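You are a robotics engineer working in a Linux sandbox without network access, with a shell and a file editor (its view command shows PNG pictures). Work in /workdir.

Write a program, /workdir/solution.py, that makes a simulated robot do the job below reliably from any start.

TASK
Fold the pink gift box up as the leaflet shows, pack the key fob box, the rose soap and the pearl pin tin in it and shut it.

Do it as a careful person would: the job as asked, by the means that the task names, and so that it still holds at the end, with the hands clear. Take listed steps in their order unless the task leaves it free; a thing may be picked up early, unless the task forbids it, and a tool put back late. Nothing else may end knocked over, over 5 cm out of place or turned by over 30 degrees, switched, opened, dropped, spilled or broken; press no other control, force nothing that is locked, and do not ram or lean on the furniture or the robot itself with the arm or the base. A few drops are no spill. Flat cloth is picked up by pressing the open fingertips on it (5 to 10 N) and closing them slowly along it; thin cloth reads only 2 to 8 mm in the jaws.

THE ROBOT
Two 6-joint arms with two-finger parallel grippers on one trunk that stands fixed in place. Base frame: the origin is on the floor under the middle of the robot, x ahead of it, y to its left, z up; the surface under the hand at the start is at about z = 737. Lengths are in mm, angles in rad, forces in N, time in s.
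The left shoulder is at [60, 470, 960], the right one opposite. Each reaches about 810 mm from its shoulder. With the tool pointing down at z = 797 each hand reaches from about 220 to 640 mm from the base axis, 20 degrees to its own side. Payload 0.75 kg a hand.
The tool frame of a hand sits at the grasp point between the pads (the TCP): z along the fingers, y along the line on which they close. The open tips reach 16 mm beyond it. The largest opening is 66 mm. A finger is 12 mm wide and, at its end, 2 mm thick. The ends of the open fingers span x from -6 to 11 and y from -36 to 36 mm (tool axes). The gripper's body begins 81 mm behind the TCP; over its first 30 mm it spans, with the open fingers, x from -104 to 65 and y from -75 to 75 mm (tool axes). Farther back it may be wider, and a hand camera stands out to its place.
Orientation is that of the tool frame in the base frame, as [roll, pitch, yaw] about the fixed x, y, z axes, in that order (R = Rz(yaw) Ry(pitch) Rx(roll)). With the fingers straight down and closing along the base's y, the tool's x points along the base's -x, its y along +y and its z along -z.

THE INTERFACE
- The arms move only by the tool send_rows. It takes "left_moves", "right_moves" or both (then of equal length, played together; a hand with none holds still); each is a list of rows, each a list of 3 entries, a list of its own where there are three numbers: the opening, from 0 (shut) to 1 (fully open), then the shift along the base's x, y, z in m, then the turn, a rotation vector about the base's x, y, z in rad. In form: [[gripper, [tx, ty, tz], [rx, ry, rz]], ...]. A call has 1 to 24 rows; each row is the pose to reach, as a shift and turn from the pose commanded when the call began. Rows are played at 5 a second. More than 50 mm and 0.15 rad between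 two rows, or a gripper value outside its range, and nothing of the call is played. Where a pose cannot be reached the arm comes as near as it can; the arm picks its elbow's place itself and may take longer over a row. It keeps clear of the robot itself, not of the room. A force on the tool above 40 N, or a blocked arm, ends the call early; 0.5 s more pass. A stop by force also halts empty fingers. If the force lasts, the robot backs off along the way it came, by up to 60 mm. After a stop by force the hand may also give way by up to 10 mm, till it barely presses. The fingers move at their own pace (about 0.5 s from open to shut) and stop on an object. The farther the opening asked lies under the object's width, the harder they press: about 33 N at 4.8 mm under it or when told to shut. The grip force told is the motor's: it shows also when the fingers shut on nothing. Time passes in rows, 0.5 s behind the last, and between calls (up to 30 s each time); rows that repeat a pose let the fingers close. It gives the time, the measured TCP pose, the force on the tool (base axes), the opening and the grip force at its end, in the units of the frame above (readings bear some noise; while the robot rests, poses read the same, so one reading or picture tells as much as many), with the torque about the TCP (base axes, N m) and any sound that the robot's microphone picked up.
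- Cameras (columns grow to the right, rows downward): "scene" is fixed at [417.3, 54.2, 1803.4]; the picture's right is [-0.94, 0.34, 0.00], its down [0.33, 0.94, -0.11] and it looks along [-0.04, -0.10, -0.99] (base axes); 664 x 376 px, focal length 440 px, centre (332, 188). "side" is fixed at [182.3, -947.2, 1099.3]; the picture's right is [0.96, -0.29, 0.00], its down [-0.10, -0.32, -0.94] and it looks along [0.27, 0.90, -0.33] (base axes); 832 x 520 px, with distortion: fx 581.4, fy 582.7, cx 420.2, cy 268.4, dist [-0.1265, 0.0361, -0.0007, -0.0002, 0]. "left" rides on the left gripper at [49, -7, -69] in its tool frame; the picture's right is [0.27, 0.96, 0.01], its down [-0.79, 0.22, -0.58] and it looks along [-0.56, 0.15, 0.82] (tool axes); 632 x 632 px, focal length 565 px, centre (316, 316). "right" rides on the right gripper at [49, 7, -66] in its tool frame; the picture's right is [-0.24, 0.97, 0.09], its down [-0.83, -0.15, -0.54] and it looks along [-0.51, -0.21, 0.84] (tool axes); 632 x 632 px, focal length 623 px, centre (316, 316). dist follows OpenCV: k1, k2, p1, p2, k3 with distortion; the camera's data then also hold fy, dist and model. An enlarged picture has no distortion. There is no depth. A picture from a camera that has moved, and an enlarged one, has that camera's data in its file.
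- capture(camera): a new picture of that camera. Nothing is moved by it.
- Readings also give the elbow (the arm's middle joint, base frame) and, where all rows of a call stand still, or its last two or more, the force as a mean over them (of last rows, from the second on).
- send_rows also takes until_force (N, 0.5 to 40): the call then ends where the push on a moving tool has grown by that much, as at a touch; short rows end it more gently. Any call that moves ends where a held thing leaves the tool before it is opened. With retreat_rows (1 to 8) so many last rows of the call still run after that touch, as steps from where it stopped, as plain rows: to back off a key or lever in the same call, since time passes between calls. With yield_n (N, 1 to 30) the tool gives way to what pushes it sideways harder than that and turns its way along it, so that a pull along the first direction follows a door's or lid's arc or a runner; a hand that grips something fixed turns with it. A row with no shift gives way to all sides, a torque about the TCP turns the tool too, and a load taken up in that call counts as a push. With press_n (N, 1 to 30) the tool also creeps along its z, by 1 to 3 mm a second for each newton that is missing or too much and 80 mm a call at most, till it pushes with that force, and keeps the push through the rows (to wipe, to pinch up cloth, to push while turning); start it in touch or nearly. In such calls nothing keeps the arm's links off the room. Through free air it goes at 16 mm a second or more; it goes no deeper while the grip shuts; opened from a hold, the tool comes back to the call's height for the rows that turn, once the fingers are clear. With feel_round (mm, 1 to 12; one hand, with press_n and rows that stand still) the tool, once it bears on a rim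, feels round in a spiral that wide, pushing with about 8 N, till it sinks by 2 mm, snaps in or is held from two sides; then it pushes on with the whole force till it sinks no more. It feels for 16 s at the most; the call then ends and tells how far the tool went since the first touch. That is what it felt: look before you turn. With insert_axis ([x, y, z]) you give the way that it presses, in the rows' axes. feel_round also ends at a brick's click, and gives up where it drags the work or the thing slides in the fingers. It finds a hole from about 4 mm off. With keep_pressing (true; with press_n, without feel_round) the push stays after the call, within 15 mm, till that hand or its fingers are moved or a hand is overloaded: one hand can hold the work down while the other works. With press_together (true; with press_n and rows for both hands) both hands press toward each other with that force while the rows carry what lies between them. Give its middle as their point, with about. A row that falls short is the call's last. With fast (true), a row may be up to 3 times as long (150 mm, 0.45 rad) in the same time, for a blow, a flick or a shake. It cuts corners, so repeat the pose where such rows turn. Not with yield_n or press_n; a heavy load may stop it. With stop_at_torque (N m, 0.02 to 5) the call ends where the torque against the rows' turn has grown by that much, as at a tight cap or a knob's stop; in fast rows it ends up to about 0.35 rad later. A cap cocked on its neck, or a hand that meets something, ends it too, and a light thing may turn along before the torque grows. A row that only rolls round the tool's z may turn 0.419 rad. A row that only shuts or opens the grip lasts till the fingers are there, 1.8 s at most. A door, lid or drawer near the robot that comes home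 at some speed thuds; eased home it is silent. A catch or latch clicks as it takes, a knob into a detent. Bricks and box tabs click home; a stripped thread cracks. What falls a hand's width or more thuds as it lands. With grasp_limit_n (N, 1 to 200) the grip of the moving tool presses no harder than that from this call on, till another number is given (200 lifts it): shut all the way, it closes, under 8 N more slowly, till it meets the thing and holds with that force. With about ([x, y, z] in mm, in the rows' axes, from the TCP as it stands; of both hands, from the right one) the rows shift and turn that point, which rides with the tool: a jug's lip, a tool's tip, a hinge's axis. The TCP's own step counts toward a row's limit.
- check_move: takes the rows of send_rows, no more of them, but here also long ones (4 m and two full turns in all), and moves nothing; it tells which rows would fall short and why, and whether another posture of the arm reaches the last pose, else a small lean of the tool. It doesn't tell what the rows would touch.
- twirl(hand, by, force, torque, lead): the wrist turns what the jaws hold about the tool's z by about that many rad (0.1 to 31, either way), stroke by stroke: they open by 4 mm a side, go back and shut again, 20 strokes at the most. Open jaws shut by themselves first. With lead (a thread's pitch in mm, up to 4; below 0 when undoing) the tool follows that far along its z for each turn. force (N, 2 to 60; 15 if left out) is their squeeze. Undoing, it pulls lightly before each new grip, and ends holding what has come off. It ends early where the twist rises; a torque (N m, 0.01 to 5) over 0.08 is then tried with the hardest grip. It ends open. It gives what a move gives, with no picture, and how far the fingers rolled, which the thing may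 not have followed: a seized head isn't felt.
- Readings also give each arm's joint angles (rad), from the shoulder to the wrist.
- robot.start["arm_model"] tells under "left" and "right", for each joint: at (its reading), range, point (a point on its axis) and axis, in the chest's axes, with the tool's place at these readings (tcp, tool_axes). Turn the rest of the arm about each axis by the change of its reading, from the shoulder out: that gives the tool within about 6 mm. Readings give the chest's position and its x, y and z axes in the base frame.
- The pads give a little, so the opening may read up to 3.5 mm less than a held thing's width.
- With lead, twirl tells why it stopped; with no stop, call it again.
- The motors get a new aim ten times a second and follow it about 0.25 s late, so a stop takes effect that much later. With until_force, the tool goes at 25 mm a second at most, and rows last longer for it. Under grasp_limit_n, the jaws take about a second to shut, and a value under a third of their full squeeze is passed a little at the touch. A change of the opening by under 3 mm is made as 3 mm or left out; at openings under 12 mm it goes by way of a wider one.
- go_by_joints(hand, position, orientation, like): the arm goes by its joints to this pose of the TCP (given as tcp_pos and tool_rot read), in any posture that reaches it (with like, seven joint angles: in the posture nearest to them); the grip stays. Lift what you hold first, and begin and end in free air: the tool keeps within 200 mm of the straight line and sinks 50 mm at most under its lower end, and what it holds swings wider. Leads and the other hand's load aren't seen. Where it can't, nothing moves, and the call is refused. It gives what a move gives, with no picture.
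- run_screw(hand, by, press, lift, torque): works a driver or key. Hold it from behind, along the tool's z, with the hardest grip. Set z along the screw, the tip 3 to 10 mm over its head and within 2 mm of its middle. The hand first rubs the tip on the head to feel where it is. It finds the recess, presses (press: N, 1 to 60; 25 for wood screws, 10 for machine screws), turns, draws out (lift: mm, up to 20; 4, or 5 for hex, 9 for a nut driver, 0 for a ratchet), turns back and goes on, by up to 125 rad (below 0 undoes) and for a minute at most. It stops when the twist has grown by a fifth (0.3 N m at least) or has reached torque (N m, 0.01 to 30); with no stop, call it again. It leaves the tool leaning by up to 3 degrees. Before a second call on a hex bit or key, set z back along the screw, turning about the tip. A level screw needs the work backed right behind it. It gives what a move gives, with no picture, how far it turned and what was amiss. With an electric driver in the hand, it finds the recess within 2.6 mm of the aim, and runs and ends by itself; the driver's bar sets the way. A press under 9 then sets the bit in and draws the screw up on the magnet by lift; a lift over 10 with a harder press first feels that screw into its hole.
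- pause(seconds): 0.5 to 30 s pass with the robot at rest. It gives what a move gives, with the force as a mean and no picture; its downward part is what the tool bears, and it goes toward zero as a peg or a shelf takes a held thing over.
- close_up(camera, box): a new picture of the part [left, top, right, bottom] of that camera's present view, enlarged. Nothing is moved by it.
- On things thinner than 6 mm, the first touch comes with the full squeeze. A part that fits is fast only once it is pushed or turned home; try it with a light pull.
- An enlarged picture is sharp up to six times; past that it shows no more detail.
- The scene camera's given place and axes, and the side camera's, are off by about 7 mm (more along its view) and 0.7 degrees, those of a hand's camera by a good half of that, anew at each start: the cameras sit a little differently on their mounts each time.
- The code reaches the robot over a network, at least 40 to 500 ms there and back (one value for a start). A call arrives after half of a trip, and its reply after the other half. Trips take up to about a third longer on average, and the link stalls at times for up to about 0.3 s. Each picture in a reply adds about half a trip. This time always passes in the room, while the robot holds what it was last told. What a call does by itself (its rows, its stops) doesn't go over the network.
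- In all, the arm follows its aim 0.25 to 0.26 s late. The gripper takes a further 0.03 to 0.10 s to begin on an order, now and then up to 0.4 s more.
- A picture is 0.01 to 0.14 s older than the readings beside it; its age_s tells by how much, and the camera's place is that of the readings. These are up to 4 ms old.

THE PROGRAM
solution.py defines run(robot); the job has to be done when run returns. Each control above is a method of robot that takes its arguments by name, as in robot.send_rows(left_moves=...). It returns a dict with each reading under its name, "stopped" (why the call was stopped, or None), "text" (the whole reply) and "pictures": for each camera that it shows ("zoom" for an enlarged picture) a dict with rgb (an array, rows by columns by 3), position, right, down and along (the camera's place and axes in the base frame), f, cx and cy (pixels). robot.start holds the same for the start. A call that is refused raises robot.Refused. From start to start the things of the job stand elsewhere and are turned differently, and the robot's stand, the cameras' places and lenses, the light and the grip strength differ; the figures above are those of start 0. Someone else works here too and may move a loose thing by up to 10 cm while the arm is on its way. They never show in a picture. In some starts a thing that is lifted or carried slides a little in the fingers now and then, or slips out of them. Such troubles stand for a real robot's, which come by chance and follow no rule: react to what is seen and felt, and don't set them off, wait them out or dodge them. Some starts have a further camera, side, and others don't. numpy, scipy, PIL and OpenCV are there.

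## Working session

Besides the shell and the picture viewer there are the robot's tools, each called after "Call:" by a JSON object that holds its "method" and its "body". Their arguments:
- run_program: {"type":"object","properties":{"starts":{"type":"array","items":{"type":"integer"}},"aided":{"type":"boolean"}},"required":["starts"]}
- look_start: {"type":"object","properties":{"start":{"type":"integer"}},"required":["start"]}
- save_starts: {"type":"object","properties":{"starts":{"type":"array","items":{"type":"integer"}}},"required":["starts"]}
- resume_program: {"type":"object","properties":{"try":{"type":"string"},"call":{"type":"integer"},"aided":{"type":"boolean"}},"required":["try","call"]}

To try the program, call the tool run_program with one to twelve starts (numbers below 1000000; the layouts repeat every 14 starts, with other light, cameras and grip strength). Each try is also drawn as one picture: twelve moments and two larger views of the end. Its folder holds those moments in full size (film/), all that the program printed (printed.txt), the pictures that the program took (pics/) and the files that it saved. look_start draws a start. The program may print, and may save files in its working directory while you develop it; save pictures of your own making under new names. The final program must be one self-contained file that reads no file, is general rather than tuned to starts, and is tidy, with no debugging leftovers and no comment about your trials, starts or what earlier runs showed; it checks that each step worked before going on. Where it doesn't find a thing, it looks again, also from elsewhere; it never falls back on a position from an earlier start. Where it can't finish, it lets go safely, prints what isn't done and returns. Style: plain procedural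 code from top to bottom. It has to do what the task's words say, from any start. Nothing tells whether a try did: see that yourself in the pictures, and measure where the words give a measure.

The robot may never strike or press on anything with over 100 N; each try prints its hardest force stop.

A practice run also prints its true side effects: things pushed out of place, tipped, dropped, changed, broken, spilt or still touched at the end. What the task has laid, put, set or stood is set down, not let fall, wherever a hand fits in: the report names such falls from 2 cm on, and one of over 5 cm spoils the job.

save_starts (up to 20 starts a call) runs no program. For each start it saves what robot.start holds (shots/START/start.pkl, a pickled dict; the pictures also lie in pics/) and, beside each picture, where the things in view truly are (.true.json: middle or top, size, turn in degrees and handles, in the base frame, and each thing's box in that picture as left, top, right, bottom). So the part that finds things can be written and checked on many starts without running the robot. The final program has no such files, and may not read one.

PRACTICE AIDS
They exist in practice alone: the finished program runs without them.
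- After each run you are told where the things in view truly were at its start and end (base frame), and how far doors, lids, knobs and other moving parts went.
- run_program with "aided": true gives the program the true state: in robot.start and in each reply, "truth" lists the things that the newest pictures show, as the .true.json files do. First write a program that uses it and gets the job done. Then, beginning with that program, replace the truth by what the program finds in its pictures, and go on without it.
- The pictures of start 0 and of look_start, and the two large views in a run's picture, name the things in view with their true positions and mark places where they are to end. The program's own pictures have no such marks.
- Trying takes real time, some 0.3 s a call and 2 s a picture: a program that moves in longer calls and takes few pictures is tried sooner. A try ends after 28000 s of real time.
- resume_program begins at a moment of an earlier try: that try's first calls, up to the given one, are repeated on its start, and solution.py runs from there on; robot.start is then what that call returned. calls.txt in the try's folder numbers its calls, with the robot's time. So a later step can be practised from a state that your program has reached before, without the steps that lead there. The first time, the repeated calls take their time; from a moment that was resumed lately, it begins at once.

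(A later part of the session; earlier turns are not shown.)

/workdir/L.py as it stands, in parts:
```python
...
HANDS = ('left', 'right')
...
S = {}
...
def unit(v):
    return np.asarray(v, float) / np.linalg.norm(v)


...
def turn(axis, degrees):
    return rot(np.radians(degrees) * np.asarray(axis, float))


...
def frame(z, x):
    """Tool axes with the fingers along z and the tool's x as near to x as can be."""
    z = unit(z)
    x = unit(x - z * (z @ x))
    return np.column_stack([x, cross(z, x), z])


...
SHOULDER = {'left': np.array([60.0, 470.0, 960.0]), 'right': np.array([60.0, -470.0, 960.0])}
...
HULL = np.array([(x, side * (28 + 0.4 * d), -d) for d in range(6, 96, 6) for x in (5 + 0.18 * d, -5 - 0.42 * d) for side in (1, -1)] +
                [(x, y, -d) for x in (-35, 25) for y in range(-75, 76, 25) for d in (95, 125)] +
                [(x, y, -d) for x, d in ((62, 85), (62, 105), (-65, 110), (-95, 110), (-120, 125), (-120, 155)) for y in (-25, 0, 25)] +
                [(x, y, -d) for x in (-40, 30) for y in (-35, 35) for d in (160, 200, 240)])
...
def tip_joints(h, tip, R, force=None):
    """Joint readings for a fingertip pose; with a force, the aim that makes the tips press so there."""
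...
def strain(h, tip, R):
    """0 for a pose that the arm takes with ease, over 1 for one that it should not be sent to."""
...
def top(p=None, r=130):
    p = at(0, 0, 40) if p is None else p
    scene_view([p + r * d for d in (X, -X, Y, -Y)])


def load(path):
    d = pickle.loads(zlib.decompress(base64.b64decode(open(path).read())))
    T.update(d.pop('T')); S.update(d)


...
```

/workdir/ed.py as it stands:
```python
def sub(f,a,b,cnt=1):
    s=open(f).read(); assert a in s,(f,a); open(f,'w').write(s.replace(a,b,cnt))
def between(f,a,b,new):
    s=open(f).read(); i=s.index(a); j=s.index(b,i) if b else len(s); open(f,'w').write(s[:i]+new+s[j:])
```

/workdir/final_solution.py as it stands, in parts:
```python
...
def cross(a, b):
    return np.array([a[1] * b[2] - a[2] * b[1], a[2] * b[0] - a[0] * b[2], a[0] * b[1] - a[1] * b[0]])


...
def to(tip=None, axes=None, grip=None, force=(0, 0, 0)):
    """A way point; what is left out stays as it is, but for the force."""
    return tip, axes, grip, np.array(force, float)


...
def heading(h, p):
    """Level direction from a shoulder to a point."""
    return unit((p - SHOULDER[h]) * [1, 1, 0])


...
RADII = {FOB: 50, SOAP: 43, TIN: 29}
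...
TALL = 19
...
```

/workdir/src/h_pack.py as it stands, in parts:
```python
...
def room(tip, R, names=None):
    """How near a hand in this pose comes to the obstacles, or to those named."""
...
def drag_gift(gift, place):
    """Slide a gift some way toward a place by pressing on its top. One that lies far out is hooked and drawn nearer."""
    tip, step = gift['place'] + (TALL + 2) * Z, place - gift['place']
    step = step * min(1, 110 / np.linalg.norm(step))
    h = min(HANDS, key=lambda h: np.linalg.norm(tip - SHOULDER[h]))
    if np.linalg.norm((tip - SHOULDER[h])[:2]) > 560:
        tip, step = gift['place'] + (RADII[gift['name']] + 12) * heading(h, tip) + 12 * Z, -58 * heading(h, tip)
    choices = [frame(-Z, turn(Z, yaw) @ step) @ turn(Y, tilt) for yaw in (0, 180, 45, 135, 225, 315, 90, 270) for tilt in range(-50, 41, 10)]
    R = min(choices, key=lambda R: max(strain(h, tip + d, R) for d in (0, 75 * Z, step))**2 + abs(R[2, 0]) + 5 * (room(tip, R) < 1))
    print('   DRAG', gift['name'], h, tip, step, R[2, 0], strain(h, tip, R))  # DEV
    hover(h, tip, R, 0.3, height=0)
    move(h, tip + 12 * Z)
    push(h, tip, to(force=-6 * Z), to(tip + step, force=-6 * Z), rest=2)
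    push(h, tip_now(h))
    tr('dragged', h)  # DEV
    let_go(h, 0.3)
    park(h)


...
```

View /workdir/v/a.png

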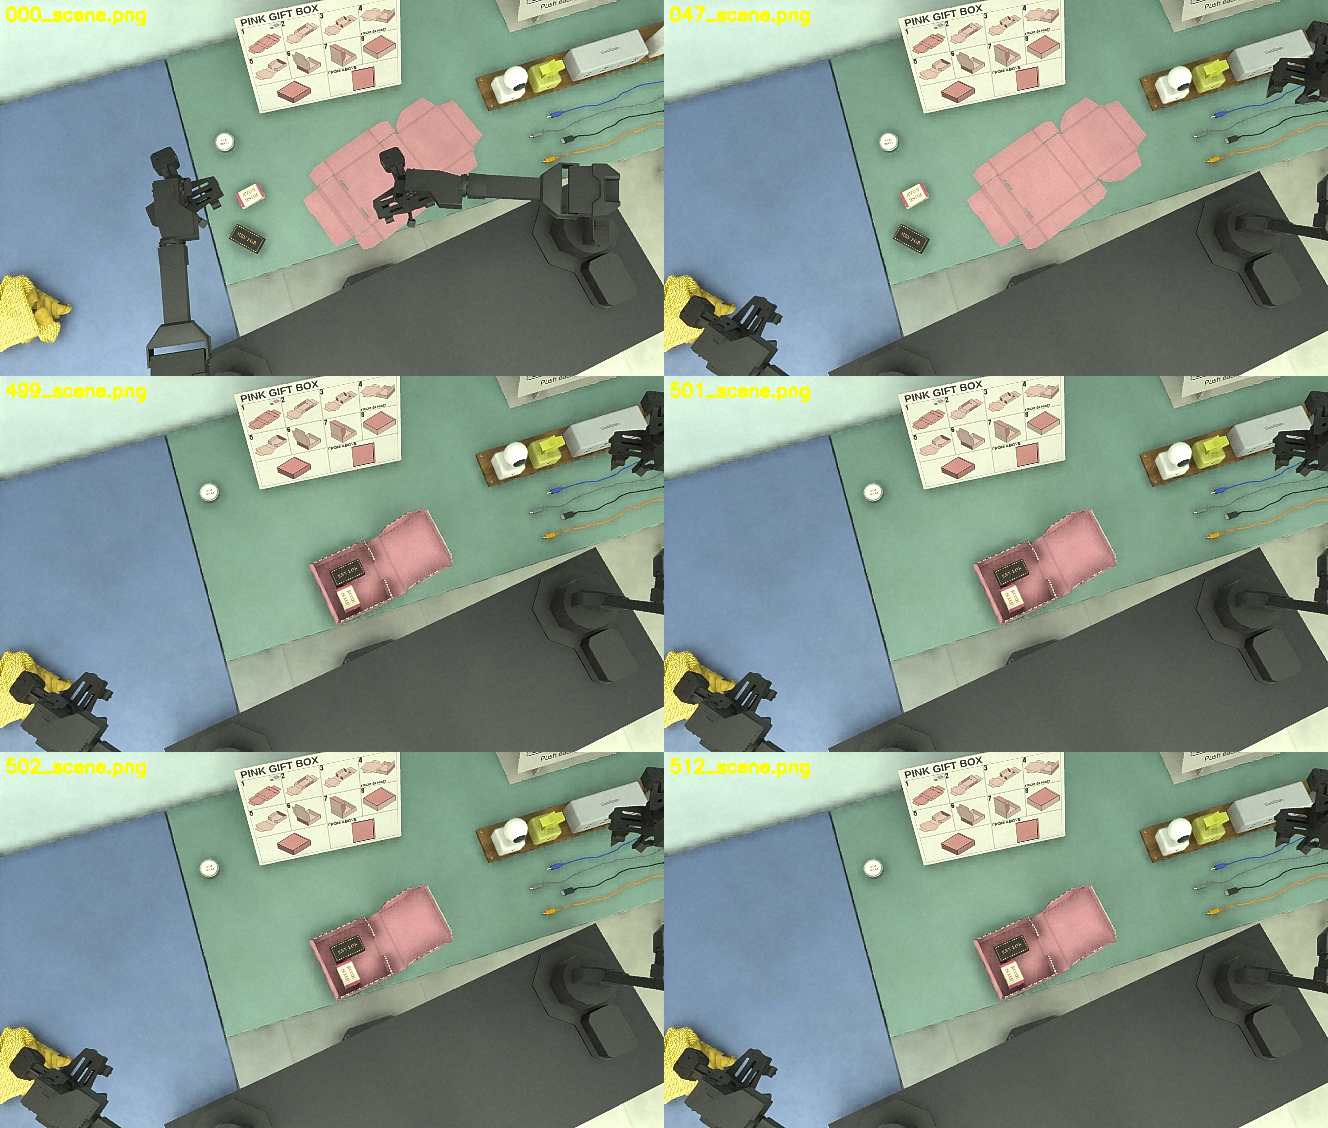

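```bash
cd /workdir && python3 - <<'E'
import cv2,glob,numpy as np
d='/workdir/runs/114_start224012/pics/'
ims=[]
for f in ['489_zoom.png','491_left.png','494_left.png']:
    im=cv2.resize(cv2.imread(d+f),(420,420)); cv2.putText(im,f,(5,20),0,0.6,(0,255,255),2); ims.append(im)
cv2.imwrite('/workdir/v/a.png',np.hstack(ims))
E
tail -75 runs/114_start224012/calls.txt | tr '\n' ';'; grep -n "def hover" -A22 src/*.py | cut -d- -f3- | head -60; cat mk.sh exp/m1.py exp/w1.py
```

```text
415 884.0 s close_up;416 884.3 s close_up;417 885.1 s close_up;418 890.0 s send_rows;419 893.0 s send_rows;420 893.2 s capture;421 894.9 s send_rows;422 896.2 s send_rows;423 896.5 s capture;424 898.4 s send_rows;425 901.5 s send_rows;426 906.3 s send_rows;427 906.5 s close_up;428 909.0 s send_rows;429 911.2 s send_rows;430 912.5 s send_rows;431 914.3 s send_rows;432 918.6 s send_rows;433 923.2 s send_rows;434 923.4 s close_up;435 924.2 s close_up;436 924.6 s close_up;437 925.5 s close_up;438 930.3 s send_rows;439 930.5 s capture;440 932.4 s send_rows;441 933.7 s send_rows;442 934.0 s capture;443 936.0 s send_rows;444 940.8 s send_rows;445 941.0 s close_up;446 941.9 s close_up;447 942.2 s capture;448 942.7 s close_up;449 943.2 s capture;450 944.4 s capture;451 950.2 s send_rows;452 951.4 s send_rows;453 952.6 s send_rows;454 954.3 s send_rows;455 957.1 s send_rows;456 958.5 s send_rows;457 962.6 s send_rows;458 962.8 s close_up;459 963.6 s close_up;460 964.1 s capture;461 965.3 s capture;462 970.9 s send_rows;463 972.6 s send_rows;464 975.3 s send_rows;465 976.7 s send_rows;466 980.9 s send_rows;467 981.1 s close_up;468 981.9 s close_up;469 982.4 s capture;470 983.6 s capture;471 989.3 s send_rows;472 990.4 s send_rows;473 992.2 s send_rows;474 993.5 s send_rows;475 995.3 s send_rows;476 998.0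 s send_rows;477 999.8 s send_rows;478 1003.9 s send_rows;479 1004.1 s close_up;480 1004.9 s close_up;481 1005.4 s capture;482 1006.5 s capture;483 1012.2 s send_rows;484 1013.4 s send_rows;485 1014.5 s send_rows;486 1016.2 s send_rows;487 1019.0 s send_rows;488 1020.3 s send_rows;489 1024.7 s send_rows;src/f_fold.py:31:def hover(h, tip, R, grip, height=90):
    """Bring the fingers to a height over a place, rising first if they are low."""
    level = max(tip[2] + height, S['pose'][2] + 90)
    if aim(h)[0][2] < level - 15:
        move(h, np.r_[aim(h)[0][:2], level])
    swing({h: (np.r_[tip[:2], level], R)}, grip)


def poses_to(goal):
    """The box's poses on the straight way to another one."""
    change = goal - S['pose']
    return [S['pose'] + t * change for t in np.linspace(0, 1, 3 + int(max(np.linalg.norm(change[:2]) / 6, abs(change[3]) / 2)))]


def draw_to(goal, *hands):
    """Slide the box to another pose with the hand that holds it, or with the hands that hold it down."""
    paths, ends = {}, {}
    for h in hands:
        tip, R, force = S['goal'][h]
        spot = in_box(np.r_[tip_now(h)[:2], tip[2]])
        paths[h] = [to(at(*spot, pose=pose), turn(Z, (pose[3] - S['pose'][3]) * (len(hands) == 1)) @ R, force=force)
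                    for pose in poses_to(goal)]
        ends[h] = paths[h][-1][0]
#!/bin/bash
# usage: mk.sh exp/file.py [state file]
cat src/[a-y]_*.py src/z_dev.py > L.py
cp L.py solution.py
if [ -n "$2" ]; then echo "STATE = '$(cat $2)'" >> solution.py; fi
cat $1 >> solution.py
python3 -m py_compile solution.py
python3 final.py


def run(robot):
    if 'STATE' in globals(): restore(robot)
    else: dev_begin(robot); S['done'] = []
    for name, step in zip('cal slid lifted sides ears front lid fob soap tin shut'.split(), STEPS):
        if name not in S['done']:
            try:
                if not attempt(*step): break
            except Exception:
                import traceback; print(traceback.format_exc()); break
            S['done'].append(name); save(name)
            if name == globals().get('LAST'): break
    print('END', S['done'][-1:], 'fails', S.get('fails', 0), {k: round(v) for k, v in SPENT.items()}, round(time.process_time())); print(' ' * 3000, '.')


def run(robot):
    robot.start['pictures'] = robot.capture(camera='scene')['pictures']
    dev_begin(robot); S['pose'] = np.array([392., -6, 740, 177])
    withdraw()
    print('parked', tip_now('left'), tip_now('right'))
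    push('right', to(grip=0), rest=6); print('shut on nothing', width('right'), squeeze('right'))
```

View /workdir/v/a.png

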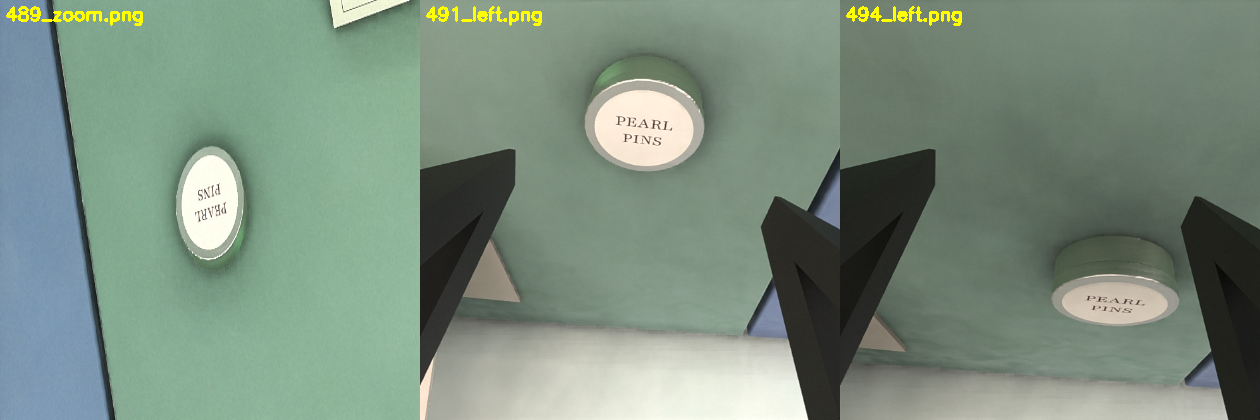

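```bash
cd /workdir && python3 - <<'E'
import pickle,glob,numpy as np
f=glob.glob('shots/*/start.pkl')[0]
s=pickle.load(open(f,'rb'))
am=s['arm_model']['left']
for k,v in am.items():
    if isinstance(v,dict): print(k,np.degrees(v['range']).round(0),v['axis'])
    elif isinstance(v,list) and isinstance(v[0],dict):
        for j in v: print(np.degrees(j['range']).round(0),j['axis'])
from L import *
S['offset']={h:np.zeros(6) for h in HANDS}
h='left'
d=unit([717,-201,0])
for z in (12,21,50,90):
  for tilt in (40,50,60,70):
    out=[]
    for sgn in (1,-1):
        R=frame(-Z,sgn*d)@turn(Y,sgn*tilt)
        assert R[:,2]@d>0
        rs=[]
        for lim in (1.15,1.6,2.2):
            r=500
            while r<900 and strain(h,np.r_[(SHOULDER[h]+r*d)[:2],737+z],R)<lim or r<650: r+=2
            rs.append(r)
        out.append((sgn,rs,np.degrees(tip_joints(h,np.r_[(SHOULDER[h]+745*d)[:2],737+z],R)).round(0).tolist(), round((HULL@R.T)[:,2].min()+z)))
    print(z,tilt,out)
E
```

```text
12 40 [(1, [650, 742, 900], [16.0, 83.0, 12.0, -0.0, 45.0, -180.0], 12), (-1, [724, 738, 900], [16.0, 83.0, 12.0, 0.0, 45.0, -0.0], 13)]
12 50 [(1, [650, 650, 900], [16.0, 71.0, 43.0, 0.0, 17.0, 180.0], 0), (-1, [650, 650, 900], [16.0, 71.0, 40.0, 0.0, 18.0, -0.0], 11)]
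12 60 [(1, [650, 650, 900], [16.0, 69.0, 52.0, 180.0, 1.0, 0.0], -29), (-1, [650, 650, 900], [16.0, 69.0, 51.0, 180.0, 0.0, -180.0], 1)]
12 70 [(1, [650, 650, 792], [16.0, 71.0, 56.0, -180.0, 17.0, -0.0], -58), (-1, [650, 650, 792], [16.0, 71.0, 56.0, -180.0, 16.0, 180.0], -17)]
21 40 [(1, [650, 744, 900], [16.0, 82.0, 12.0, -0.0, 46.0, 180.0], 21), (-1, [728, 740, 900], [16.0, 82.0, 12.0, 0.0, 46.0, -0.0], 22)]
21 50 [(1, [650, 650, 900], [16.0, 69.0, 43.0, 0.0, 17.0, 180.0], 9), (-1, [650, 650, 900], [16.0, 70.0, 41.0, 0.0, 19.0, -0.0], 20)]
21 60 [(1, [650, 650, 900], [16.0, 68.0, 53.0, 180.0, 1.0, 0.0], -20), (-1, [650, 650, 900], [16.0, 68.0, 52.0, 0.0, 0.0, -0.0], 10)]
21 70 [(1, [650, 650, 796], [16.0, 70.0, 57.0, -180.0, 17.0, 0.0], -49), (-1, [650, 650, 794], [16.0, 69.0, 57.0, -180.0, 16.0, -180.0], -8)]
50 40 [(1, [650, 746, 900], [16.0, 76.0, 18.0, -0.0, 45.0, -180.0], 50), (-1, [734, 742, 900], [16.0, 79.0, 12.0, 0.0, 49.0, -0.0], 51)]
50 50 [(1, [650, 650, 900], [16.0, 66.0, 45.0, 0.0, 19.0, 180.0], 38), (-1, [650, 650, 900], [16.0, 66.0, 43.0, 0.0, 21.0, -0.0], 49)]
50 60 [(1, [650, 650, 900], [16.0, 64.0, 55.0, 0.0, 1.0, 180.0], 9), (-1, [650, 650, 900], [16.0, 64.0, 54.0, 0.0, 2.0, -0.0], 39)]
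50 70 [(1, [650, 650, 900], [16.0, 65.0, 60.0, -180.0, 15.0, -0.0], -20), (-1, [650, 650, 900], [16.0, 65.0, 60.0, -180.0, 15.0, -180.0], 21)]
90 40 [(1, [650, 900, 900], [16.0, 74.0, 16.0, -0.0, 50.0, -180.0], 90), (-1, [734, 900, 900], [16.0, 75.0, 12.0, 0.0, 53.0, -0.0], 91)]
90 50 [(1, [650, 900, 900], [16.0, 61.0, 46.0, 0.0, 23.0, 180.0], 78), (-1, [650, 900, 900], [16.0, 62.0, 43.0, 0.0, 25.0, -0.0], 89)]
90 60 [(1, [650, 650, 900], [16.0, 59.0, 57.0, 0.0, 4.0, 180.0], 49), (-1, [650, 650, 900], [16.0, 59.0, 56.0, 0.0, 5.0, -0.0], 79)]
90 70 [(1, [650, 650, 900], [16.0, 60.0, 63.0, -180.0, 13.0, 0.0], 20), (-1, [650, 650, 900], [16.0, 60.0, 62.0, -180.0, 12.0, 180.0], 61)]
```

```bash
cd /workdir && python3 - <<'E'
import pickle,glob,numpy as np
f=glob.glob('shots/*/start.pkl')[0]
s=pickle.load(open(f,'rb'))
print(str(s['arm_model']['left'])[:1500])
E
cat src/z_dev.py | sed -n 1,157p | cut -c1-200 | head -110
```

```text
{'at': [0.58416, 0.09652, 0.0, 1.71636, -0.00052, 1.3446, 0.58067], 'range': [[-3.05433, 3.05433], [-1.81514, 1.22173], [0.0, 0.0], [0.03491, 3.10669], [-3.05433, 3.05433], [-1.8326, 2.19911], [-3.05433, 3.05433]], 'point': [[60.0, 470.0, -48.0], [60.0, 470.0, 0.0], [60.0, 470.0, 0.0], [133.6, 421.4, 292.9], [295.5, 314.3, 244.9], [376.5, 260.7, 220.9], [375.2, 261.7, 116.2]], 'axis': [[0.0, 0.0, -1.0], [0.5515, 0.8341, 0.0], [0.0, 0.0, 0.0], [0.5515, 0.8341, 0.0], [-0.8098, 0.5355, 0.2397], [0.5517, 0.8341, 0.0006], [0.0129, -0.0092, 0.9999]], 'slides': [False, False, False, False, False, False, False], 'tcp': [374.0, 262.5, 21.2], 'tool_axes': [[-0.9999, 0.0029, 0.0121], [0.003, 1.0, 0.0092], [-0.0121, 0.0092, -0.9999]]}
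# ---------------------------------------------------------------- DEV helpers
import time, pickle, base64, zlib, re
np.set_printoptions(suppress=True, precision=1, linewidth=170)
T = {}
SPENT = {}
SHORT = {'left side': 'Ls', 'right side': 'Rs', 'left front ear': 'Lfe', 'right front ear': 'Rfe', 'left back ear': 'Lbe', 'right back ear': 'Rbe',
         'front wall': 'fw', 'wall top': 'top', 'inner wall': 'in', 'back wall': 'bw', 'lid': 'lid', 'left lid wing': 'Lw', 'right lid wing': 'Rw', 'lid flap': 'flap'}


class Spy:
    def __init__(self, robot, n=0):
        self.r = robot; self.n = n; self.start = robot.start; self.Refused = robot.Refused; self.eat(robot.start)
    def eat(self, r):
        if r.get('truth') is not None:
            T['fresh'] = set()
            for x in r['truth']:
                k = x['name'].replace('pink gift box ', ''); T[k] = x; T['fresh'].add(k)
        for l in r.get('text', '').split('\n'):
            if l and not re.match(r'(time|left_|right_|chest|left joints|right joints|stops so far)', l) and 'pictures' in r and not r['pictures']: print('   [%d] %s' % (self.n, l[:200]))
    def __getattr__(self, k):
        def f(**kw):
            self.n += 1
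            t = time.time(); r = getattr(self.r, k)(**kw); self.eat(r); SPENT[k] = SPENT.get(k, 0) + time.time() - t
            return r
        return f


def true_pose():
    b = T['pink gift box']
    t0, e0 = S['t0'], S['e0']
    sp = turn(Z, e0[3] - t0[3])
    return np.r_[(e0[:3] + sp @ (np.array(b['centre']) - t0[:3]))[:2], e0[2], b['yaw'] + e0[3] - t0[3]]


def local(p):
    return (p - S['pose'][:3]) @ turn(Z, S['pose'][3])


def tr(tag='', *hands):
    s = ''
    if 'pink gift box' in T:
        told = T.setdefault('told', {})
        news = [k for k in SHORT if k in T and abs(T[k]['now'] - told.get(k, 0)) >= 2]
        s = ' '.join('%s=%.0f' % (SHORT[k], T[k]['now']) for k in news); told.update({k: T[k]['now'] for k in news})
        if 't0' in S:
            p = true_pose(); s += ' box%s %.0f t%s' % (local(p[:3])[:2].round(0), (p[3] - S['pose'][3] + 180) % 360 - 180, T['pink gift box']['tilt'])
    for h in hands:
        s += ' | %s %s e%s F%s' % (h[0], local(tip_now(h)), local(tip_now(h)) - local(aim(h)[0]), (np.array(S['reply'][h + '_contact_force']) @ turn(Z, S['pose'][3])).round(0))
    print('[%d]' % S['robot'].n, tag, s)


def save(name):
    d = {k: v for k, v in S.items() if k not in ('robot', 'reply')}
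    d['T'] = T; d['n'] = S['robot'].n
    d['reply'] = {k: v for k, v in S['reply'].items() if k != 'pictures'}
    open(name + '.state', 'w').write(base64.b64encode(zlib.compress(pickle.dumps(d))).decode())
    print('SAVED', name, 'call', d['n'])


def restore(robot):
    d = pickle.loads(zlib.decompress(base64.b64decode(STATE)))
    T.update(d.pop('T')); S.update(d); S['robot'] = Spy(robot, d['n'])
    S.setdefault('rest', dict(S['aim']))
    S.setdefault('carrier', None); S.setdefault('swung', False)
    S.setdefault('free bias', dict(S['bias']))
    S.setdefault('goal', {h: tip_pose(h, S['aim'][h]) + (np.zeros(3),) for h in HANDS})


def dev_begin(robot):
    robot = Spy(robot)
    begin(robot)
    w = view_of(robot.start, 'scene'); w['rgb'] = np.zeros(w['rgb'].shape, np.uint8); S['whole'] = w
    if 'side' in robot.start['pictures']:
        w = view_of(robot.start, 'side'); w['rgb'] = None; w['hidden'] = None; S['sidecam'] = w
    return robot


def mark_truth():
    if 'pink gift box' in T:
        b = T['pink gift box']
        S['t0'], S['e0'] = np.r_[b['centre'], b['yaw']], S['pose'].copy()
        print('pose', S['pose'], 'true', S['t0'], b['foot_top_z'])


def side(p=None, r=130):
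    p = at(0, 0, 40) if p is None else p
    v = S['sidecam']; uv = project(v, p); w = r * v['f'] / np.linalg.norm(p - v['place'])
    S['robot'].close_up(camera='side', box=[int(max(0, uv[0] - w * 1.6)), int(max(0, uv[1] - w)), int(min(832, uv[0] + w * 1.6)), int(min(520, uv[1] + w))])


def top(p=None, r=130):
    p = at(0, 0, 40) if p is None else p
    scene_view([p + r * d for d in (X, -X, Y, -Y)])


def load(path):
    d = pickle.loads(zlib.decompress(base64.b64decode(open(path).read())))
    T.update(d.pop('T')); S.update(d)


def qs(h, p, R):
    print('   q', h, np.degrees(tip_joints(h, p, R)).round(0), 'strain %.2f' % strain(h, p, R))


def G(h):
    return ' %.1f/%.0f' % (S['reply'][h + '_gripper_width'], S['reply'][h + '_grasp_force'])


def prologue(robot):
    robot = dev_begin(robot)
```

```bash
cd /workdir && cat runs/114_start434013/printed.txt runs/114_start154003/printed.txt; wc -l runs/114_*/calls.txt; sed -n 1,30p src/f_fold.py; sed -n '/^def lock_front/,$p' src/f_fold.py; grep -n "^def " src/f_fold.py
```

```text
The box is folded, packed and shut.
Could not lock the front wall: a pose is out of reach
The box is folded, packed and shut.
   503 runs/114_start154003/calls.txt
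   489 runs/114_start224012/calls.txt
   505 runs/114_start294010/calls.txt
   524 runs/114_start364000/calls.txt
   540 runs/114_start400002/calls.txt
   515 runs/114_start434013/calls.txt
   532 runs/114_start504008/calls.txt
   500 runs/114_start560017/calls.txt
   555 runs/114_start574009/calls.txt
   587 runs/114_start714007/calls.txt
   503 runs/114_start854002/calls.txt
   541 runs/114_start994001/calls.txt
  6294 total
# ---------------------------------------------------------------- folding

def width(h):
    return S['reply'][h + '_gripper_width']


def squeeze(h):
    return S['reply'][h + '_grasp_force']


def felt(h):
    return np.linalg.norm(S['reply'][h + '_contact_force'])


def friction(h, tip, R):
    """How much the joints' friction adds to the force that a hand reads when it presses down."""
    return np.abs(tip_joints(h, tip + Z, R) - tip_joints(h, tip, R)) @ (SLACK * STIFFNESS) * 1000


def easy_axes(h, places, across=None):
    """Axes, as upright as the reach allows, in which a hand gets to all these places."""
    out = heading(h, np.mean(places, axis=0))
    choices = []
    for lean in np.arange(0, 1.01, 0.1):
        for x in [-out] if across is None else [cross(across, Z), cross(Z, across)]:
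            R = frame(lean * out - Z, x)
            choices.append((max(strain(h, p, R) for p in places) + lean / 2, R))
    return min(choices, key=lambda c: c[0])[1]


def lock_front():
    """Make the double front wall. The front hand goes on holding it."""
    front, rear = roles()
    if not S['clicks']:
        if S['angle']['front'] > 60:
            S['angle'].update(front=48, top=33, inner=74)
        look('front', 'inner')
        hold_box(rear, 110, 10, station(370, -8), 30)
        for _ in range(2):
            if under(15.5, 'front'):
                lift_front(front)
                draw_back(rear, station(374, -8))
        roll_front(front)
        let_go(rear, 1)
        click_tabs(front, rear)
3:def width(h):
7:def squeeze(h):
11:def felt(h):
15:def friction(h, tip, R):
20:def easy_axes(h, places, across=None):
31:def hover(h, tip, R, grip, height=90):
39:def poses_to(goal):
45:def draw_to(goal, *hands):
61:def slide_blank():
84:def rocking_axes(h, hinge, out, leans):
96:def raise_flap(h, name, hinge, length):
155:def let_go(h, opening=0.7, rise=75):
159:def easy_across(h, place, across, lean=20):
171:def hold_down(h, place, across, force, opening, lean=20):
180:def draw_back(h, goal):
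188:def hold_box(h, y, force, goal, lean=20):
197:def fold_ear(h, ear, angle):
222:def polar(r, a):
226:def press_over(h, sx, angle):
255:def under(angle, *panels):
260:def lift_sides():
276:def square_sides():
293:def fold_ears():
308:def on_wall(angle, r):
313:def lift_front(h):
326:def roll_front(h):
356:def click_tabs(front, rear):
390:def lock_front():
```

```bash
cd /workdir && python3 - <<'E'
from L import *
S['offset']={h:np.zeros(6) for h in HANDS}
h='left'
d=unit([717,-201,0])
for z in (12,21):
 for r in (700,710,720,725,730,735,740,745):
  o=[]
  for tilt in (35,40,45,50):
    R=frame(-Z,-d)@turn(Y,-tilt)
    tip=np.r_[(SHOULDER[h]+r*d)[:2],737+z]
    o.append('%d: %.2f %.2f %.2f q%s'%(tilt,strain(h,tip,R),strain(h,tip+75*Z,R),strain(h,tip-58*d,R),np.degrees(tip_joints(h,tip,R,-6*Z))[[1,2,4]].round(0).astype(int)))
  print(z,r,' | '.join(o))
E
```

```text
12 700 35: 0.92 0.77 0.81 q[66 45 36] | 40: 0.77 0.54 1.18 q[63 54 26] | 45: 1.05 0.75 1.55 q[62 60 16] | 50: 1.43 1.14 1.80 q[61 65  7]
12 710 35: 1.11 0.95 0.73 q[70 38 40] | 40: 0.91 0.68 1.10 q[66 48 29] | 45: 0.94 0.65 1.47 q[64 55 19] | 50: 1.33 1.05 1.80 q[63 61 10]
12 720 35: 1.38 1.22 0.64 q[75 28 45] | 40: 1.08 0.84 1.02 q[69 41 32] | 45: 0.93 0.61 1.39 q[67 50 22] | 50: 1.23 0.95 1.80 q[65 56 12]
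12 725 35: 1.64 1.53 0.59 q[80 17 50] | 40: 1.18 0.94 0.98 q[71 37 34] | 45: 1.01 0.68 1.35 q[68 47 23] | 50: 1.17 0.90 1.80 q[66 53 13]
12 730 35: 1.77 1.58 0.54 q[83 13 53] | 40: 1.30 1.05 0.93 q[74 33 36] | 45: 1.09 0.76 1.31 q[70 43 25] | 50: 1.11 0.85 1.80 q[68 51 15]
12 735 35: 1.77 1.58 0.60 q[82 13 53] | 40: 1.46 1.20 0.89 q[77 27 40] | 45: 1.19 0.85 1.27 q[71 40 27] | 50: 1.06 0.79 1.63 q[69 48 16]
12 740 35: 1.76 1.58 0.66 q[82 13 53] | 40: 1.82 1.44 0.84 q[84 13 47] | 45: 1.29 0.95 1.22 q[74 36 29] | 50: 1.14 0.72 1.59 q[71 44 18]
12 745 35: 1.76 1.58 0.73 q[82 13 53] | 40: 1.82 1.58 0.79 q[84 13 47] | 45: 1.42 1.06 1.18 q[76 30 32] | 50: 1.23 0.79 1.55 q[72 41 20]
21 700 35: 0.87 0.78 0.77 q[65 46 37] | 40: 0.71 0.54 1.15 q[62 54 26] | 45: 1.02 0.71 1.51 q[61 60 17] | 50: 1.40 1.10 1.80 q[60 65  8]
21 710 35: 1.05 0.97 0.69 q[69 38 40] | 40: 0.85 0.68 1.07 q[65 48 29] | 45: 0.92 0.61 1.44 q[63 56 19] | 50: 1.30 1.01 1.80 q[62 61 10]
21 720 35: 1.32 1.25 0.60 q[74 28 46] | 40: 1.02 0.85 0.99 q[68 42 33] | 45: 0.87 0.62 1.36 q[66 50 22] | 50: 1.20 0.91 1.80 q[64 56 13]
21 725 35: 1.56 1.58 0.56 q[79 19 50] | 40: 1.12 0.95 0.94 q[70 38 35] | 45: 0.95 0.69 1.32 q[67 47 24] | 50: 1.14 0.86 1.80 q[65 54 14]
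21 730 35: 1.72 1.58 0.51 q[82 13 54] | 40: 1.24 1.06 0.90 q[73 33 37] | 45: 1.03 0.77 1.28 q[69 44 25] | 50: 1.08 0.81 1.64 q[67 51 16]
21 735 35: 1.72 1.58 0.54 q[82 13 54] | 40: 1.39 1.21 0.85 q[75 27 40] | 45: 1.12 0.86 1.23 q[70 40 27] | 50: 1.02 0.75 1.60 q[68 48 17]
21 740 35: 1.72 1.58 0.60 q[82 13 54] | 40: 1.67 1.50 0.81 q[81 17 45] | 45: 1.23 0.96 1.19 q[72 36 29] | 50: 1.08 0.71 1.56 q[69 45 19]
21 745 35: 1.72 1.58 0.67 q[82 13 54] | 40: 1.78 1.58 0.76 q[83 13 48] | 45: 1.36 1.07 1.15 q[75 31 32] | 50: 1.16 0.80 1.52 q[71 42 20]
```

```bash
cd /workdir && python3 - <<'E'
from ed import *
f='src/h_pack.py'
sub(f,'''    """Slide a gift some way toward a place by pressing on its top. One that lies far out is hooked and drawn nearer."""
    tip, step = gift['place'] + (TALL + 2) * Z, place - gift['place']
''','''    """Slide a gift some way toward a place by pressing on its top.

    One that lies far out is drawn nearer: hooked from behind or, where the arm is too short, by the near part of its top."""
    tip, step, righting = gift['place'] + (TALL + 2) * Z, place - gift['place'], np.eye(3)
''',1)
sub(f,'''    if np.linalg.norm((tip - SHOULDER[h])[:2]) > 560:
        tip, step = gift['place'] + (RADII[gift['name']] + 12) * heading(h, tip) + 12 * Z, -58 * heading(h, tip)
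''','''    out, far, past = heading(h, tip), np.linalg.norm((tip - SHOULDER[h])[:2]), RADII[gift['name']] + 12
    if far > 560:
        tip = tip + past * out - 9 * Z if far + past < 722 else tip - np.clip(far - 715, 0, 16) * out
        step, righting = -58 * out, turn(cross(Z, out), 10)
''',1)
sub(f,'''    R = min(choices, key=lambda R: max(strain(h, tip + d, R) for d in (0, 75 * Z, step))**2 + abs(R[2, 0]) + 5 * (room(tip, R) < 1))
''','''
    def cost(R):
        worst = max(strain(h, tip, R), strain(h, tip + 75 * Z, R), strain(h, tip + step, righting @ R))
        return worst**2 + abs(R[2, 0]) + 5 * (room(tip, R) < 1)
    R = min(choices, key=cost)
''',1)
sub(f,"to(tip + step, force=-6 * Z), rest=2)","to(tip + step, righting @ R, force=-6 * Z), rest=2)",1)
E
./mk.sh exp/m1.py; sed -n '/^def drag_gift/,/^def set_aside/p' src/h_pack.py
```

```text
def drag_gift(gift, place):
    """Slide a gift some way toward a place by pressing on its top.

    One that lies far out is drawn nearer: hooked from behind or, where the arm is too short, by the near part of its top."""
    tip, step, righting = gift['place'] + (TALL + 2) * Z, place - gift['place'], np.eye(3)
    step = step * min(1, 110 / np.linalg.norm(step))
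    h = min(HANDS, key=lambda h: np.linalg.norm(tip - SHOULDER[h]))
    out, far, past = heading(h, tip), np.linalg.norm((tip - SHOULDER[h])[:2]), RADII[gift['name']] + 12
    if far > 560:
        tip = tip + past * out - 9 * Z if far + past < 722 else tip - np.clip(far - 715, 0, 16) * out
        step, righting = -58 * out, turn(cross(Z, out), 10)
    choices = [frame(-Z, turn(Z, yaw) @ step) @ turn(Y, tilt) for yaw in (0, 180, 45, 135, 225, 315, 90, 270) for tilt in range(-50, 41, 10)]

    def cost(R):
        worst = max(strain(h, tip, R), strain(h, tip + 75 * Z, R), strain(h, tip + step, righting @ R))
        return worst**2 + abs(R[2, 0]) + 5 * (room(tip, R) < 1)
    R = min(choices, key=cost)
    print('   DRAG', gift['name'], h, tip, step, R[2, 0], strain(h, tip, R))  # DEV
    hover(h, tip, R, 0.3, height=0)
    move(h, tip + 12 * Z)
    push(h, tip, to(force=-6 * Z), to(tip + step, righting @ R, force=-6 * Z), rest=2)
    push(h, tip_now(h))
    tr('dragged', h)  # DEV
    let_go(h, 0.3)
    park(h)


def set_aside(gifts, outlines, suits=bool):
```

Call:
{"method": "run_program", "body": {"starts": [224012,434013,154003], "aided": true}}

```text
start 224012: the program ran to its end; ended at 1122 s after 538 calls; force stops 1, the hardest at 40 N; side effects: none; picture: runs/115_start224012/film.png
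truly, at the start (base frame, mm): pink gift box middle [404.0, -80.0, 742.0], turned -169.0 degrees; key fob box middle [408.0, 305.0, 751.0], turned -142.0 degrees; pink gift box inside top [404.0, -82.0, 744.0], turned -169.0 degrees; rose soap middle [515.0, 251.0, 750.0], turned 94.0 degrees; pearl pin tin middle [687.0, 258.0, 750.0], turned 76.0 degrees; pink gift box right side middle [293.0, -103.0, 742.0], turned to 0.0 degrees (shut 90.0, open 0.0); pink gift box right front ear middle [272.0, 3.0, 742.0], turned to -0.0 degrees (shut 90.0, open 0.0); pink gift box right back ear middle [314.0, -208.0, 742.0], turned to 0.0 degrees (shut 90.0, open 0.0); pink gift box front wall middle [382.0, 26.0, 742.0], turned to -0.0 degrees (shut 90.0, open 0.0); pink gift box wall top middle [377.0, 55.0, 742.0], turned to -0.0 degrees (shut 90.0, open 0.0); pink gift box back wall middle [425.0, -187.0, 742.0], turned to -0.0 degrees (shut 90.0, open 0.0); pink gift box inner wall middle [371.0, 84.0, 742.0], turned to -0.0 degrees (shut 90.0, open 0.0); pink gift box left side middle [515.0, -58.0, 742.0], turned to -0.0 degrees (shut 90.0, open 0.0); pink gift box right lid wing middle [346.0, -311.0, 742.0], turned to 0.0 degrees (shut 90.0, open 0.0); pink gift box left front ear middle [493.0, 47.0, 742.0], turned to -0.0 degrees (shut 90.0, open 0.0); pink gift box lid middle [445.0, -288.0, 742.0], turned to 0.0 degrees (shut 90.0, open 0.0)
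truly, at the end (base frame, mm): pink gift box middle [371.0, 12.0, 742.0], turned -179.0 degrees; key fob box middle [405.0, 12.0, 754.0], turned -88.0 degrees; pink gift box inside top [371.0, 10.0, 744.0], turned -179.0 degrees; rose soap middle [339.0, 37.0, 753.0], turned -180.0 degrees; pearl pin tin middle [341.0, -25.0, 753.0], turned 54.0 degrees; grey plug middle [341.0, -560.0, 747.0], turned -7.0 degrees
truly, parts that move: pink gift box right side turns from 90 (shut) to 0 (open) degrees: 0 at the start, 0 to 151.7 on the way, 89.4 at the end; pink gift box right front ear turns from 90 (shut) to 0 (open) degrees: -0 at the start, -40 to 155.9 on the way, 89.6 at the end; pink gift box right back ear turns from 90 (shut) to 0 (open) degrees: 0 at the start, -38.6 to 158.8 on the way, 89.7 at the end; pink gift box front wall turns from 90 (shut) to 0 (open) degrees: -0 at the start, -1.4 to 90.6 on the way, 89.7 at the end; pink gift box wall top turns from 90 (shut) to 0 (open) degrees: -0 at the start, -0.1 to 80.2 on the way, 75.9 at the end; pink gift box back wall turns from 90 (shut) to 0 (open) degrees: -0 at the start, -1.9 to 90.5 on the way, 87.7 at the end; pink gift box inner wall turns from 90 (shut) to 0 (open) degrees: -0 at the start, -0 to 131.8 on the way, 103.1 at the end; pink gift box left side turns from 90 (shut) to 0 (open) degrees: -0 at the start, -0 to 159 on the way, 89.4 at the end
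                                                                                                                                                                                                                                                                                                                                                                                                                                                                                                                                                                                                                                                                                                                                                                                                                                                                                                                                                                                                                                                                                                                                                                                                                                                                                                                                                                                                                                                                                                                                                                                                                                                                                                                                                                                                                                                                                                                                                                                                                                                                                                                                                                                                                                                                                                                                                                                                                                                                                                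                                                                                                  .

start 434013: the program ran to its end; ended at 1027 s after 508 calls; force stops 0; side effects: none; picture: runs/115_start434013/film.png
truly, at the start (base frame, mm): pink gift box middle [465.0, -59.0, 737.0], turned -176.0 degrees; key fob box middle [577.0, 200.0, 745.0], turned 102.0 degrees; pink gift box inside top [466.0, -60.0, 738.0], turned -176.0 degrees; rose soap middle [476.0, 221.0, 745.0], turned 178.0 degrees; pearl pin tin middle [267.0, 47.0, 745.0], turned -42.0 degrees; pink gift box right side middle [353.0, -66.0, 737.0], turned to -0.0 degrees (shut 90.0, open 0.0); pink gift box right front ear middle [346.0, 42.0, 737.0], turned to -0.0 degrees (shut 90.0, open 0.0); pink gift box right back ear middle [359.0, -173.0, 737.0], turned to 0.0 degrees (shut 90.0, open 0.0); pink gift box inner wall middle [455.0, 109.0, 737.0], turned to -0.0 degrees (shut 90.0, open 0.0); pink gift box wall top middle [457.0, 79.0, 737.0], turned to -0.0 degrees (shut 90.0, open 0.0); pink gift box front wall middle [459.0, 49.0, 737.0], turned to -0.0 degrees (shut 90.0, open 0.0); pink gift box back wall middle [472.0, -167.0, 737.0], turned to -0.0 degrees (shut 90.0, open 0.0); pink gift box right lid wing middle [377.0, -279.0, 737.0], turned to 0.0 degrees (shut 90.0, open 0.0); pink gift box left front ear middle [572.0, 56.0, 737.0], turned to -0.0 degrees (shut 90.0, open 0.0); pink gift box lid middle [479.0, -270.0, 737.0], turned to 0.0 degrees (shut 90.0, open 0.0); pink gift box left side middle [578.0, -52.0, 737.0], turned to -0.0 degrees (shut 90.0, open 0.0)
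truly, at the end (base frame, mm): pink gift box middle [350.0, 18.0, 737.0], turned -177.0 degrees; key fob box middle [383.0, 26.0, 748.0], turned 92.0 degrees; pink gift box inside top [350.0, 17.0, 738.0], turned -177.0 degrees; rose soap middle [318.0, 42.0, 748.0], turned -178.0 degrees; pearl pin tin middle [319.0, -15.0, 748.0], turned 0.0 degrees; grey plug middle [384.0, -682.0, 741.0], turned 6.0 degrees
truly, parts that move: pink gift box right side turns from 90 (shut) to 0 (open) degrees: -0 at the start, -0 to 152 on the way, 89.5 at the end; pink gift box right front ear turns from 90 (shut) to 0 (open) degrees: -0 at the start, -38.6 to 157.8 on the way, 89.6 at the end; pink gift box right back ear turns from 90 (shut) to 0 (open) degrees: 0 at the start, -38.7 to 155.2 on the way, 89.6 at the end; pink gift box inner wall turns from 90 (shut) to 0 (open) degrees: -0 at the start, -0 to 132.7 on the way, 102.4 at the end; pink gift box wall top turns from 90 (shut) to 0 (open) degrees: -0 at the start, -0.1 to 80.3 on the way, 76.6 at the end; pink gift box front wall turns from 90 (shut) to 0 (open) degrees: -0 at the start, -2.8 to 90.6 on the way, 89.6 at the end; pink gift box back wall turns from 90 (shut) to 0 (open) degrees: -0 at the start, -2 to 90.5 on the way, 87.7 at the end; pink gift box right lid wing turns from 90 (shut) to 0 (open) degrees: 0 at the start, -0.4 to 153.6 on the way, 88.4 at the end
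                                                                                                                                                                                                                                                                                                                                                                                                                                                                                                                                                                                                                                                                                                                                                                                                                                                                                                                                                                                                                                                                                                                                                                                                                                                                                                                                                                                                                                                                                                                                                                                                                                                                                                                                                                                                                                                                                                                                                                                                                                                                                                                                                                                                                                                                                                                                                                                                                                                                                                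                                                                                                  .

start 154003: the program ran to its end; ended at 1066 s after 504 calls; force stops 0; side effects: none; picture: runs/115_start154003/film.png
truly, at the start (base frame, mm): pink gift box middle [395.0, -35.0, 739.0], turned 170.0 degrees; key fob box middle [388.0, 256.0, 747.0], turned -134.0 degrees; pink gift box inside top [395.0, -37.0, 741.0], turned 170.0 degrees; rose soap middle [569.0, 128.0, 747.0], turned -1.0 degrees; pearl pin tin middle [581.0, 265.0, 748.0], turned -14.0 degrees; pink gift box back wall middle [377.0, -142.0, 739.0], turned to -0.0 degrees (shut 90.0, open 0.0); pink gift box left back ear middle [489.0, -160.0, 739.0], turned to 0.0 degrees (shut 90.0, open 0.0); pink gift box left side middle [507.0, -54.0, 739.0], turned to -0.0 degrees (shut 90.0, open 0.0); pink gift box lid middle [360.0, -244.0, 739.0], turned to 0.0 degrees (shut 90.0, open 0.0); pink gift box right back ear middle [266.0, -123.0, 739.0], turned to 0.0 degrees (shut 90.0, open 0.0); pink gift box right side middle [284.0, -17.0, 739.0], turned to -0.0 degrees (shut 90.0, open 0.0); pink gift box left lid wing middle [461.0, -264.0, 739.0], turned to 0.0 degrees (shut 90.0, open 0.0); pink gift box inner wall middle [423.0, 130.0, 739.0], turned to -0.0 degrees (shut 90.0, open 0.0); pink gift box right lid wing middle [259.0, -230.0, 739.0], turned to 0.0 degrees (shut 90.0, open 0.0); pink gift box front wall middle [414.0, 71.0, 739.0], turned to -0.0 degrees (shut 90.0, open 0.0); pink gift box right front ear middle [302.0, 89.0, 739.0], turned to -0.0 degrees (shut 90.0, open 0.0)
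truly, at the end (base frame, mm): pink gift box middle [362.0, 16.0, 739.0], turned -179.0 degrees; key fob box middle [396.0, 14.0, 750.0], turned -90.0 degrees; pink gift box inside top [363.0, 14.0, 741.0], turned -179.0 degrees; rose soap middle [331.0, 38.0, 750.0], turned 0.0 degrees; pearl pin tin middle [329.0, -20.0, 751.0], turned -44.0 degrees; grey plug middle [332.0, -579.0, 744.0], turned -7.0 degrees
truly, parts that move: pink gift box back wall turns from 90 (shut) to 0 (open) degrees: -0 at the start, -1.9 to 90.5 on the way, 89.5 at the end; pink gift box left back ear turns from 90 (shut) to 0 (open) degrees: 0 at the start, -54.7 to 155.7 on the way, 89.6 at the end; pink gift box left side turns from 90 (shut) to 0 (open) degrees: -0 at the start, -0 to 157 on the way, 89.3 at the end; pink gift box lid turns from 90 (shut) to 0 (open) degrees: 0 at the start, -7.4 to 91.2 on the way, 91.2 at the end; pink gift box right back ear turns from 90 (shut) to 0 (open) degrees: 0 at the start, -55.3 to 155.1 on the way, 90.3 at the end; pink gift box right side turns from 90 (shut) to 0 (open) degrees: -0 at the start, -0 to 157 on the way, 89.3 at the end; pink gift box left lid wing turns from 90 (shut) to 0 (open) degrees: 0 at the start, 0 to 151.4 on the way, 88 at the end; pink gift box inner wall turns from 90 (shut) to 0 (open) degrees: -0 at the start, -0 to 129.7 on the way, 102.9 at the end
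                                                                                                                                                                                                                                                                                                                                                                                                                                                                                                                                                                                                                                                                                                                                                                                                                                                                                                                                                                                                                                                                                                                                                                                                                                                                                                                                                                                                                                                                                                                                                                                                                                                                                                                                                                                                                                                                                                                                                                                                                                                                                                                                                                                                                                                                                                                                                                                                                                                                                                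                                                                                                  .
```

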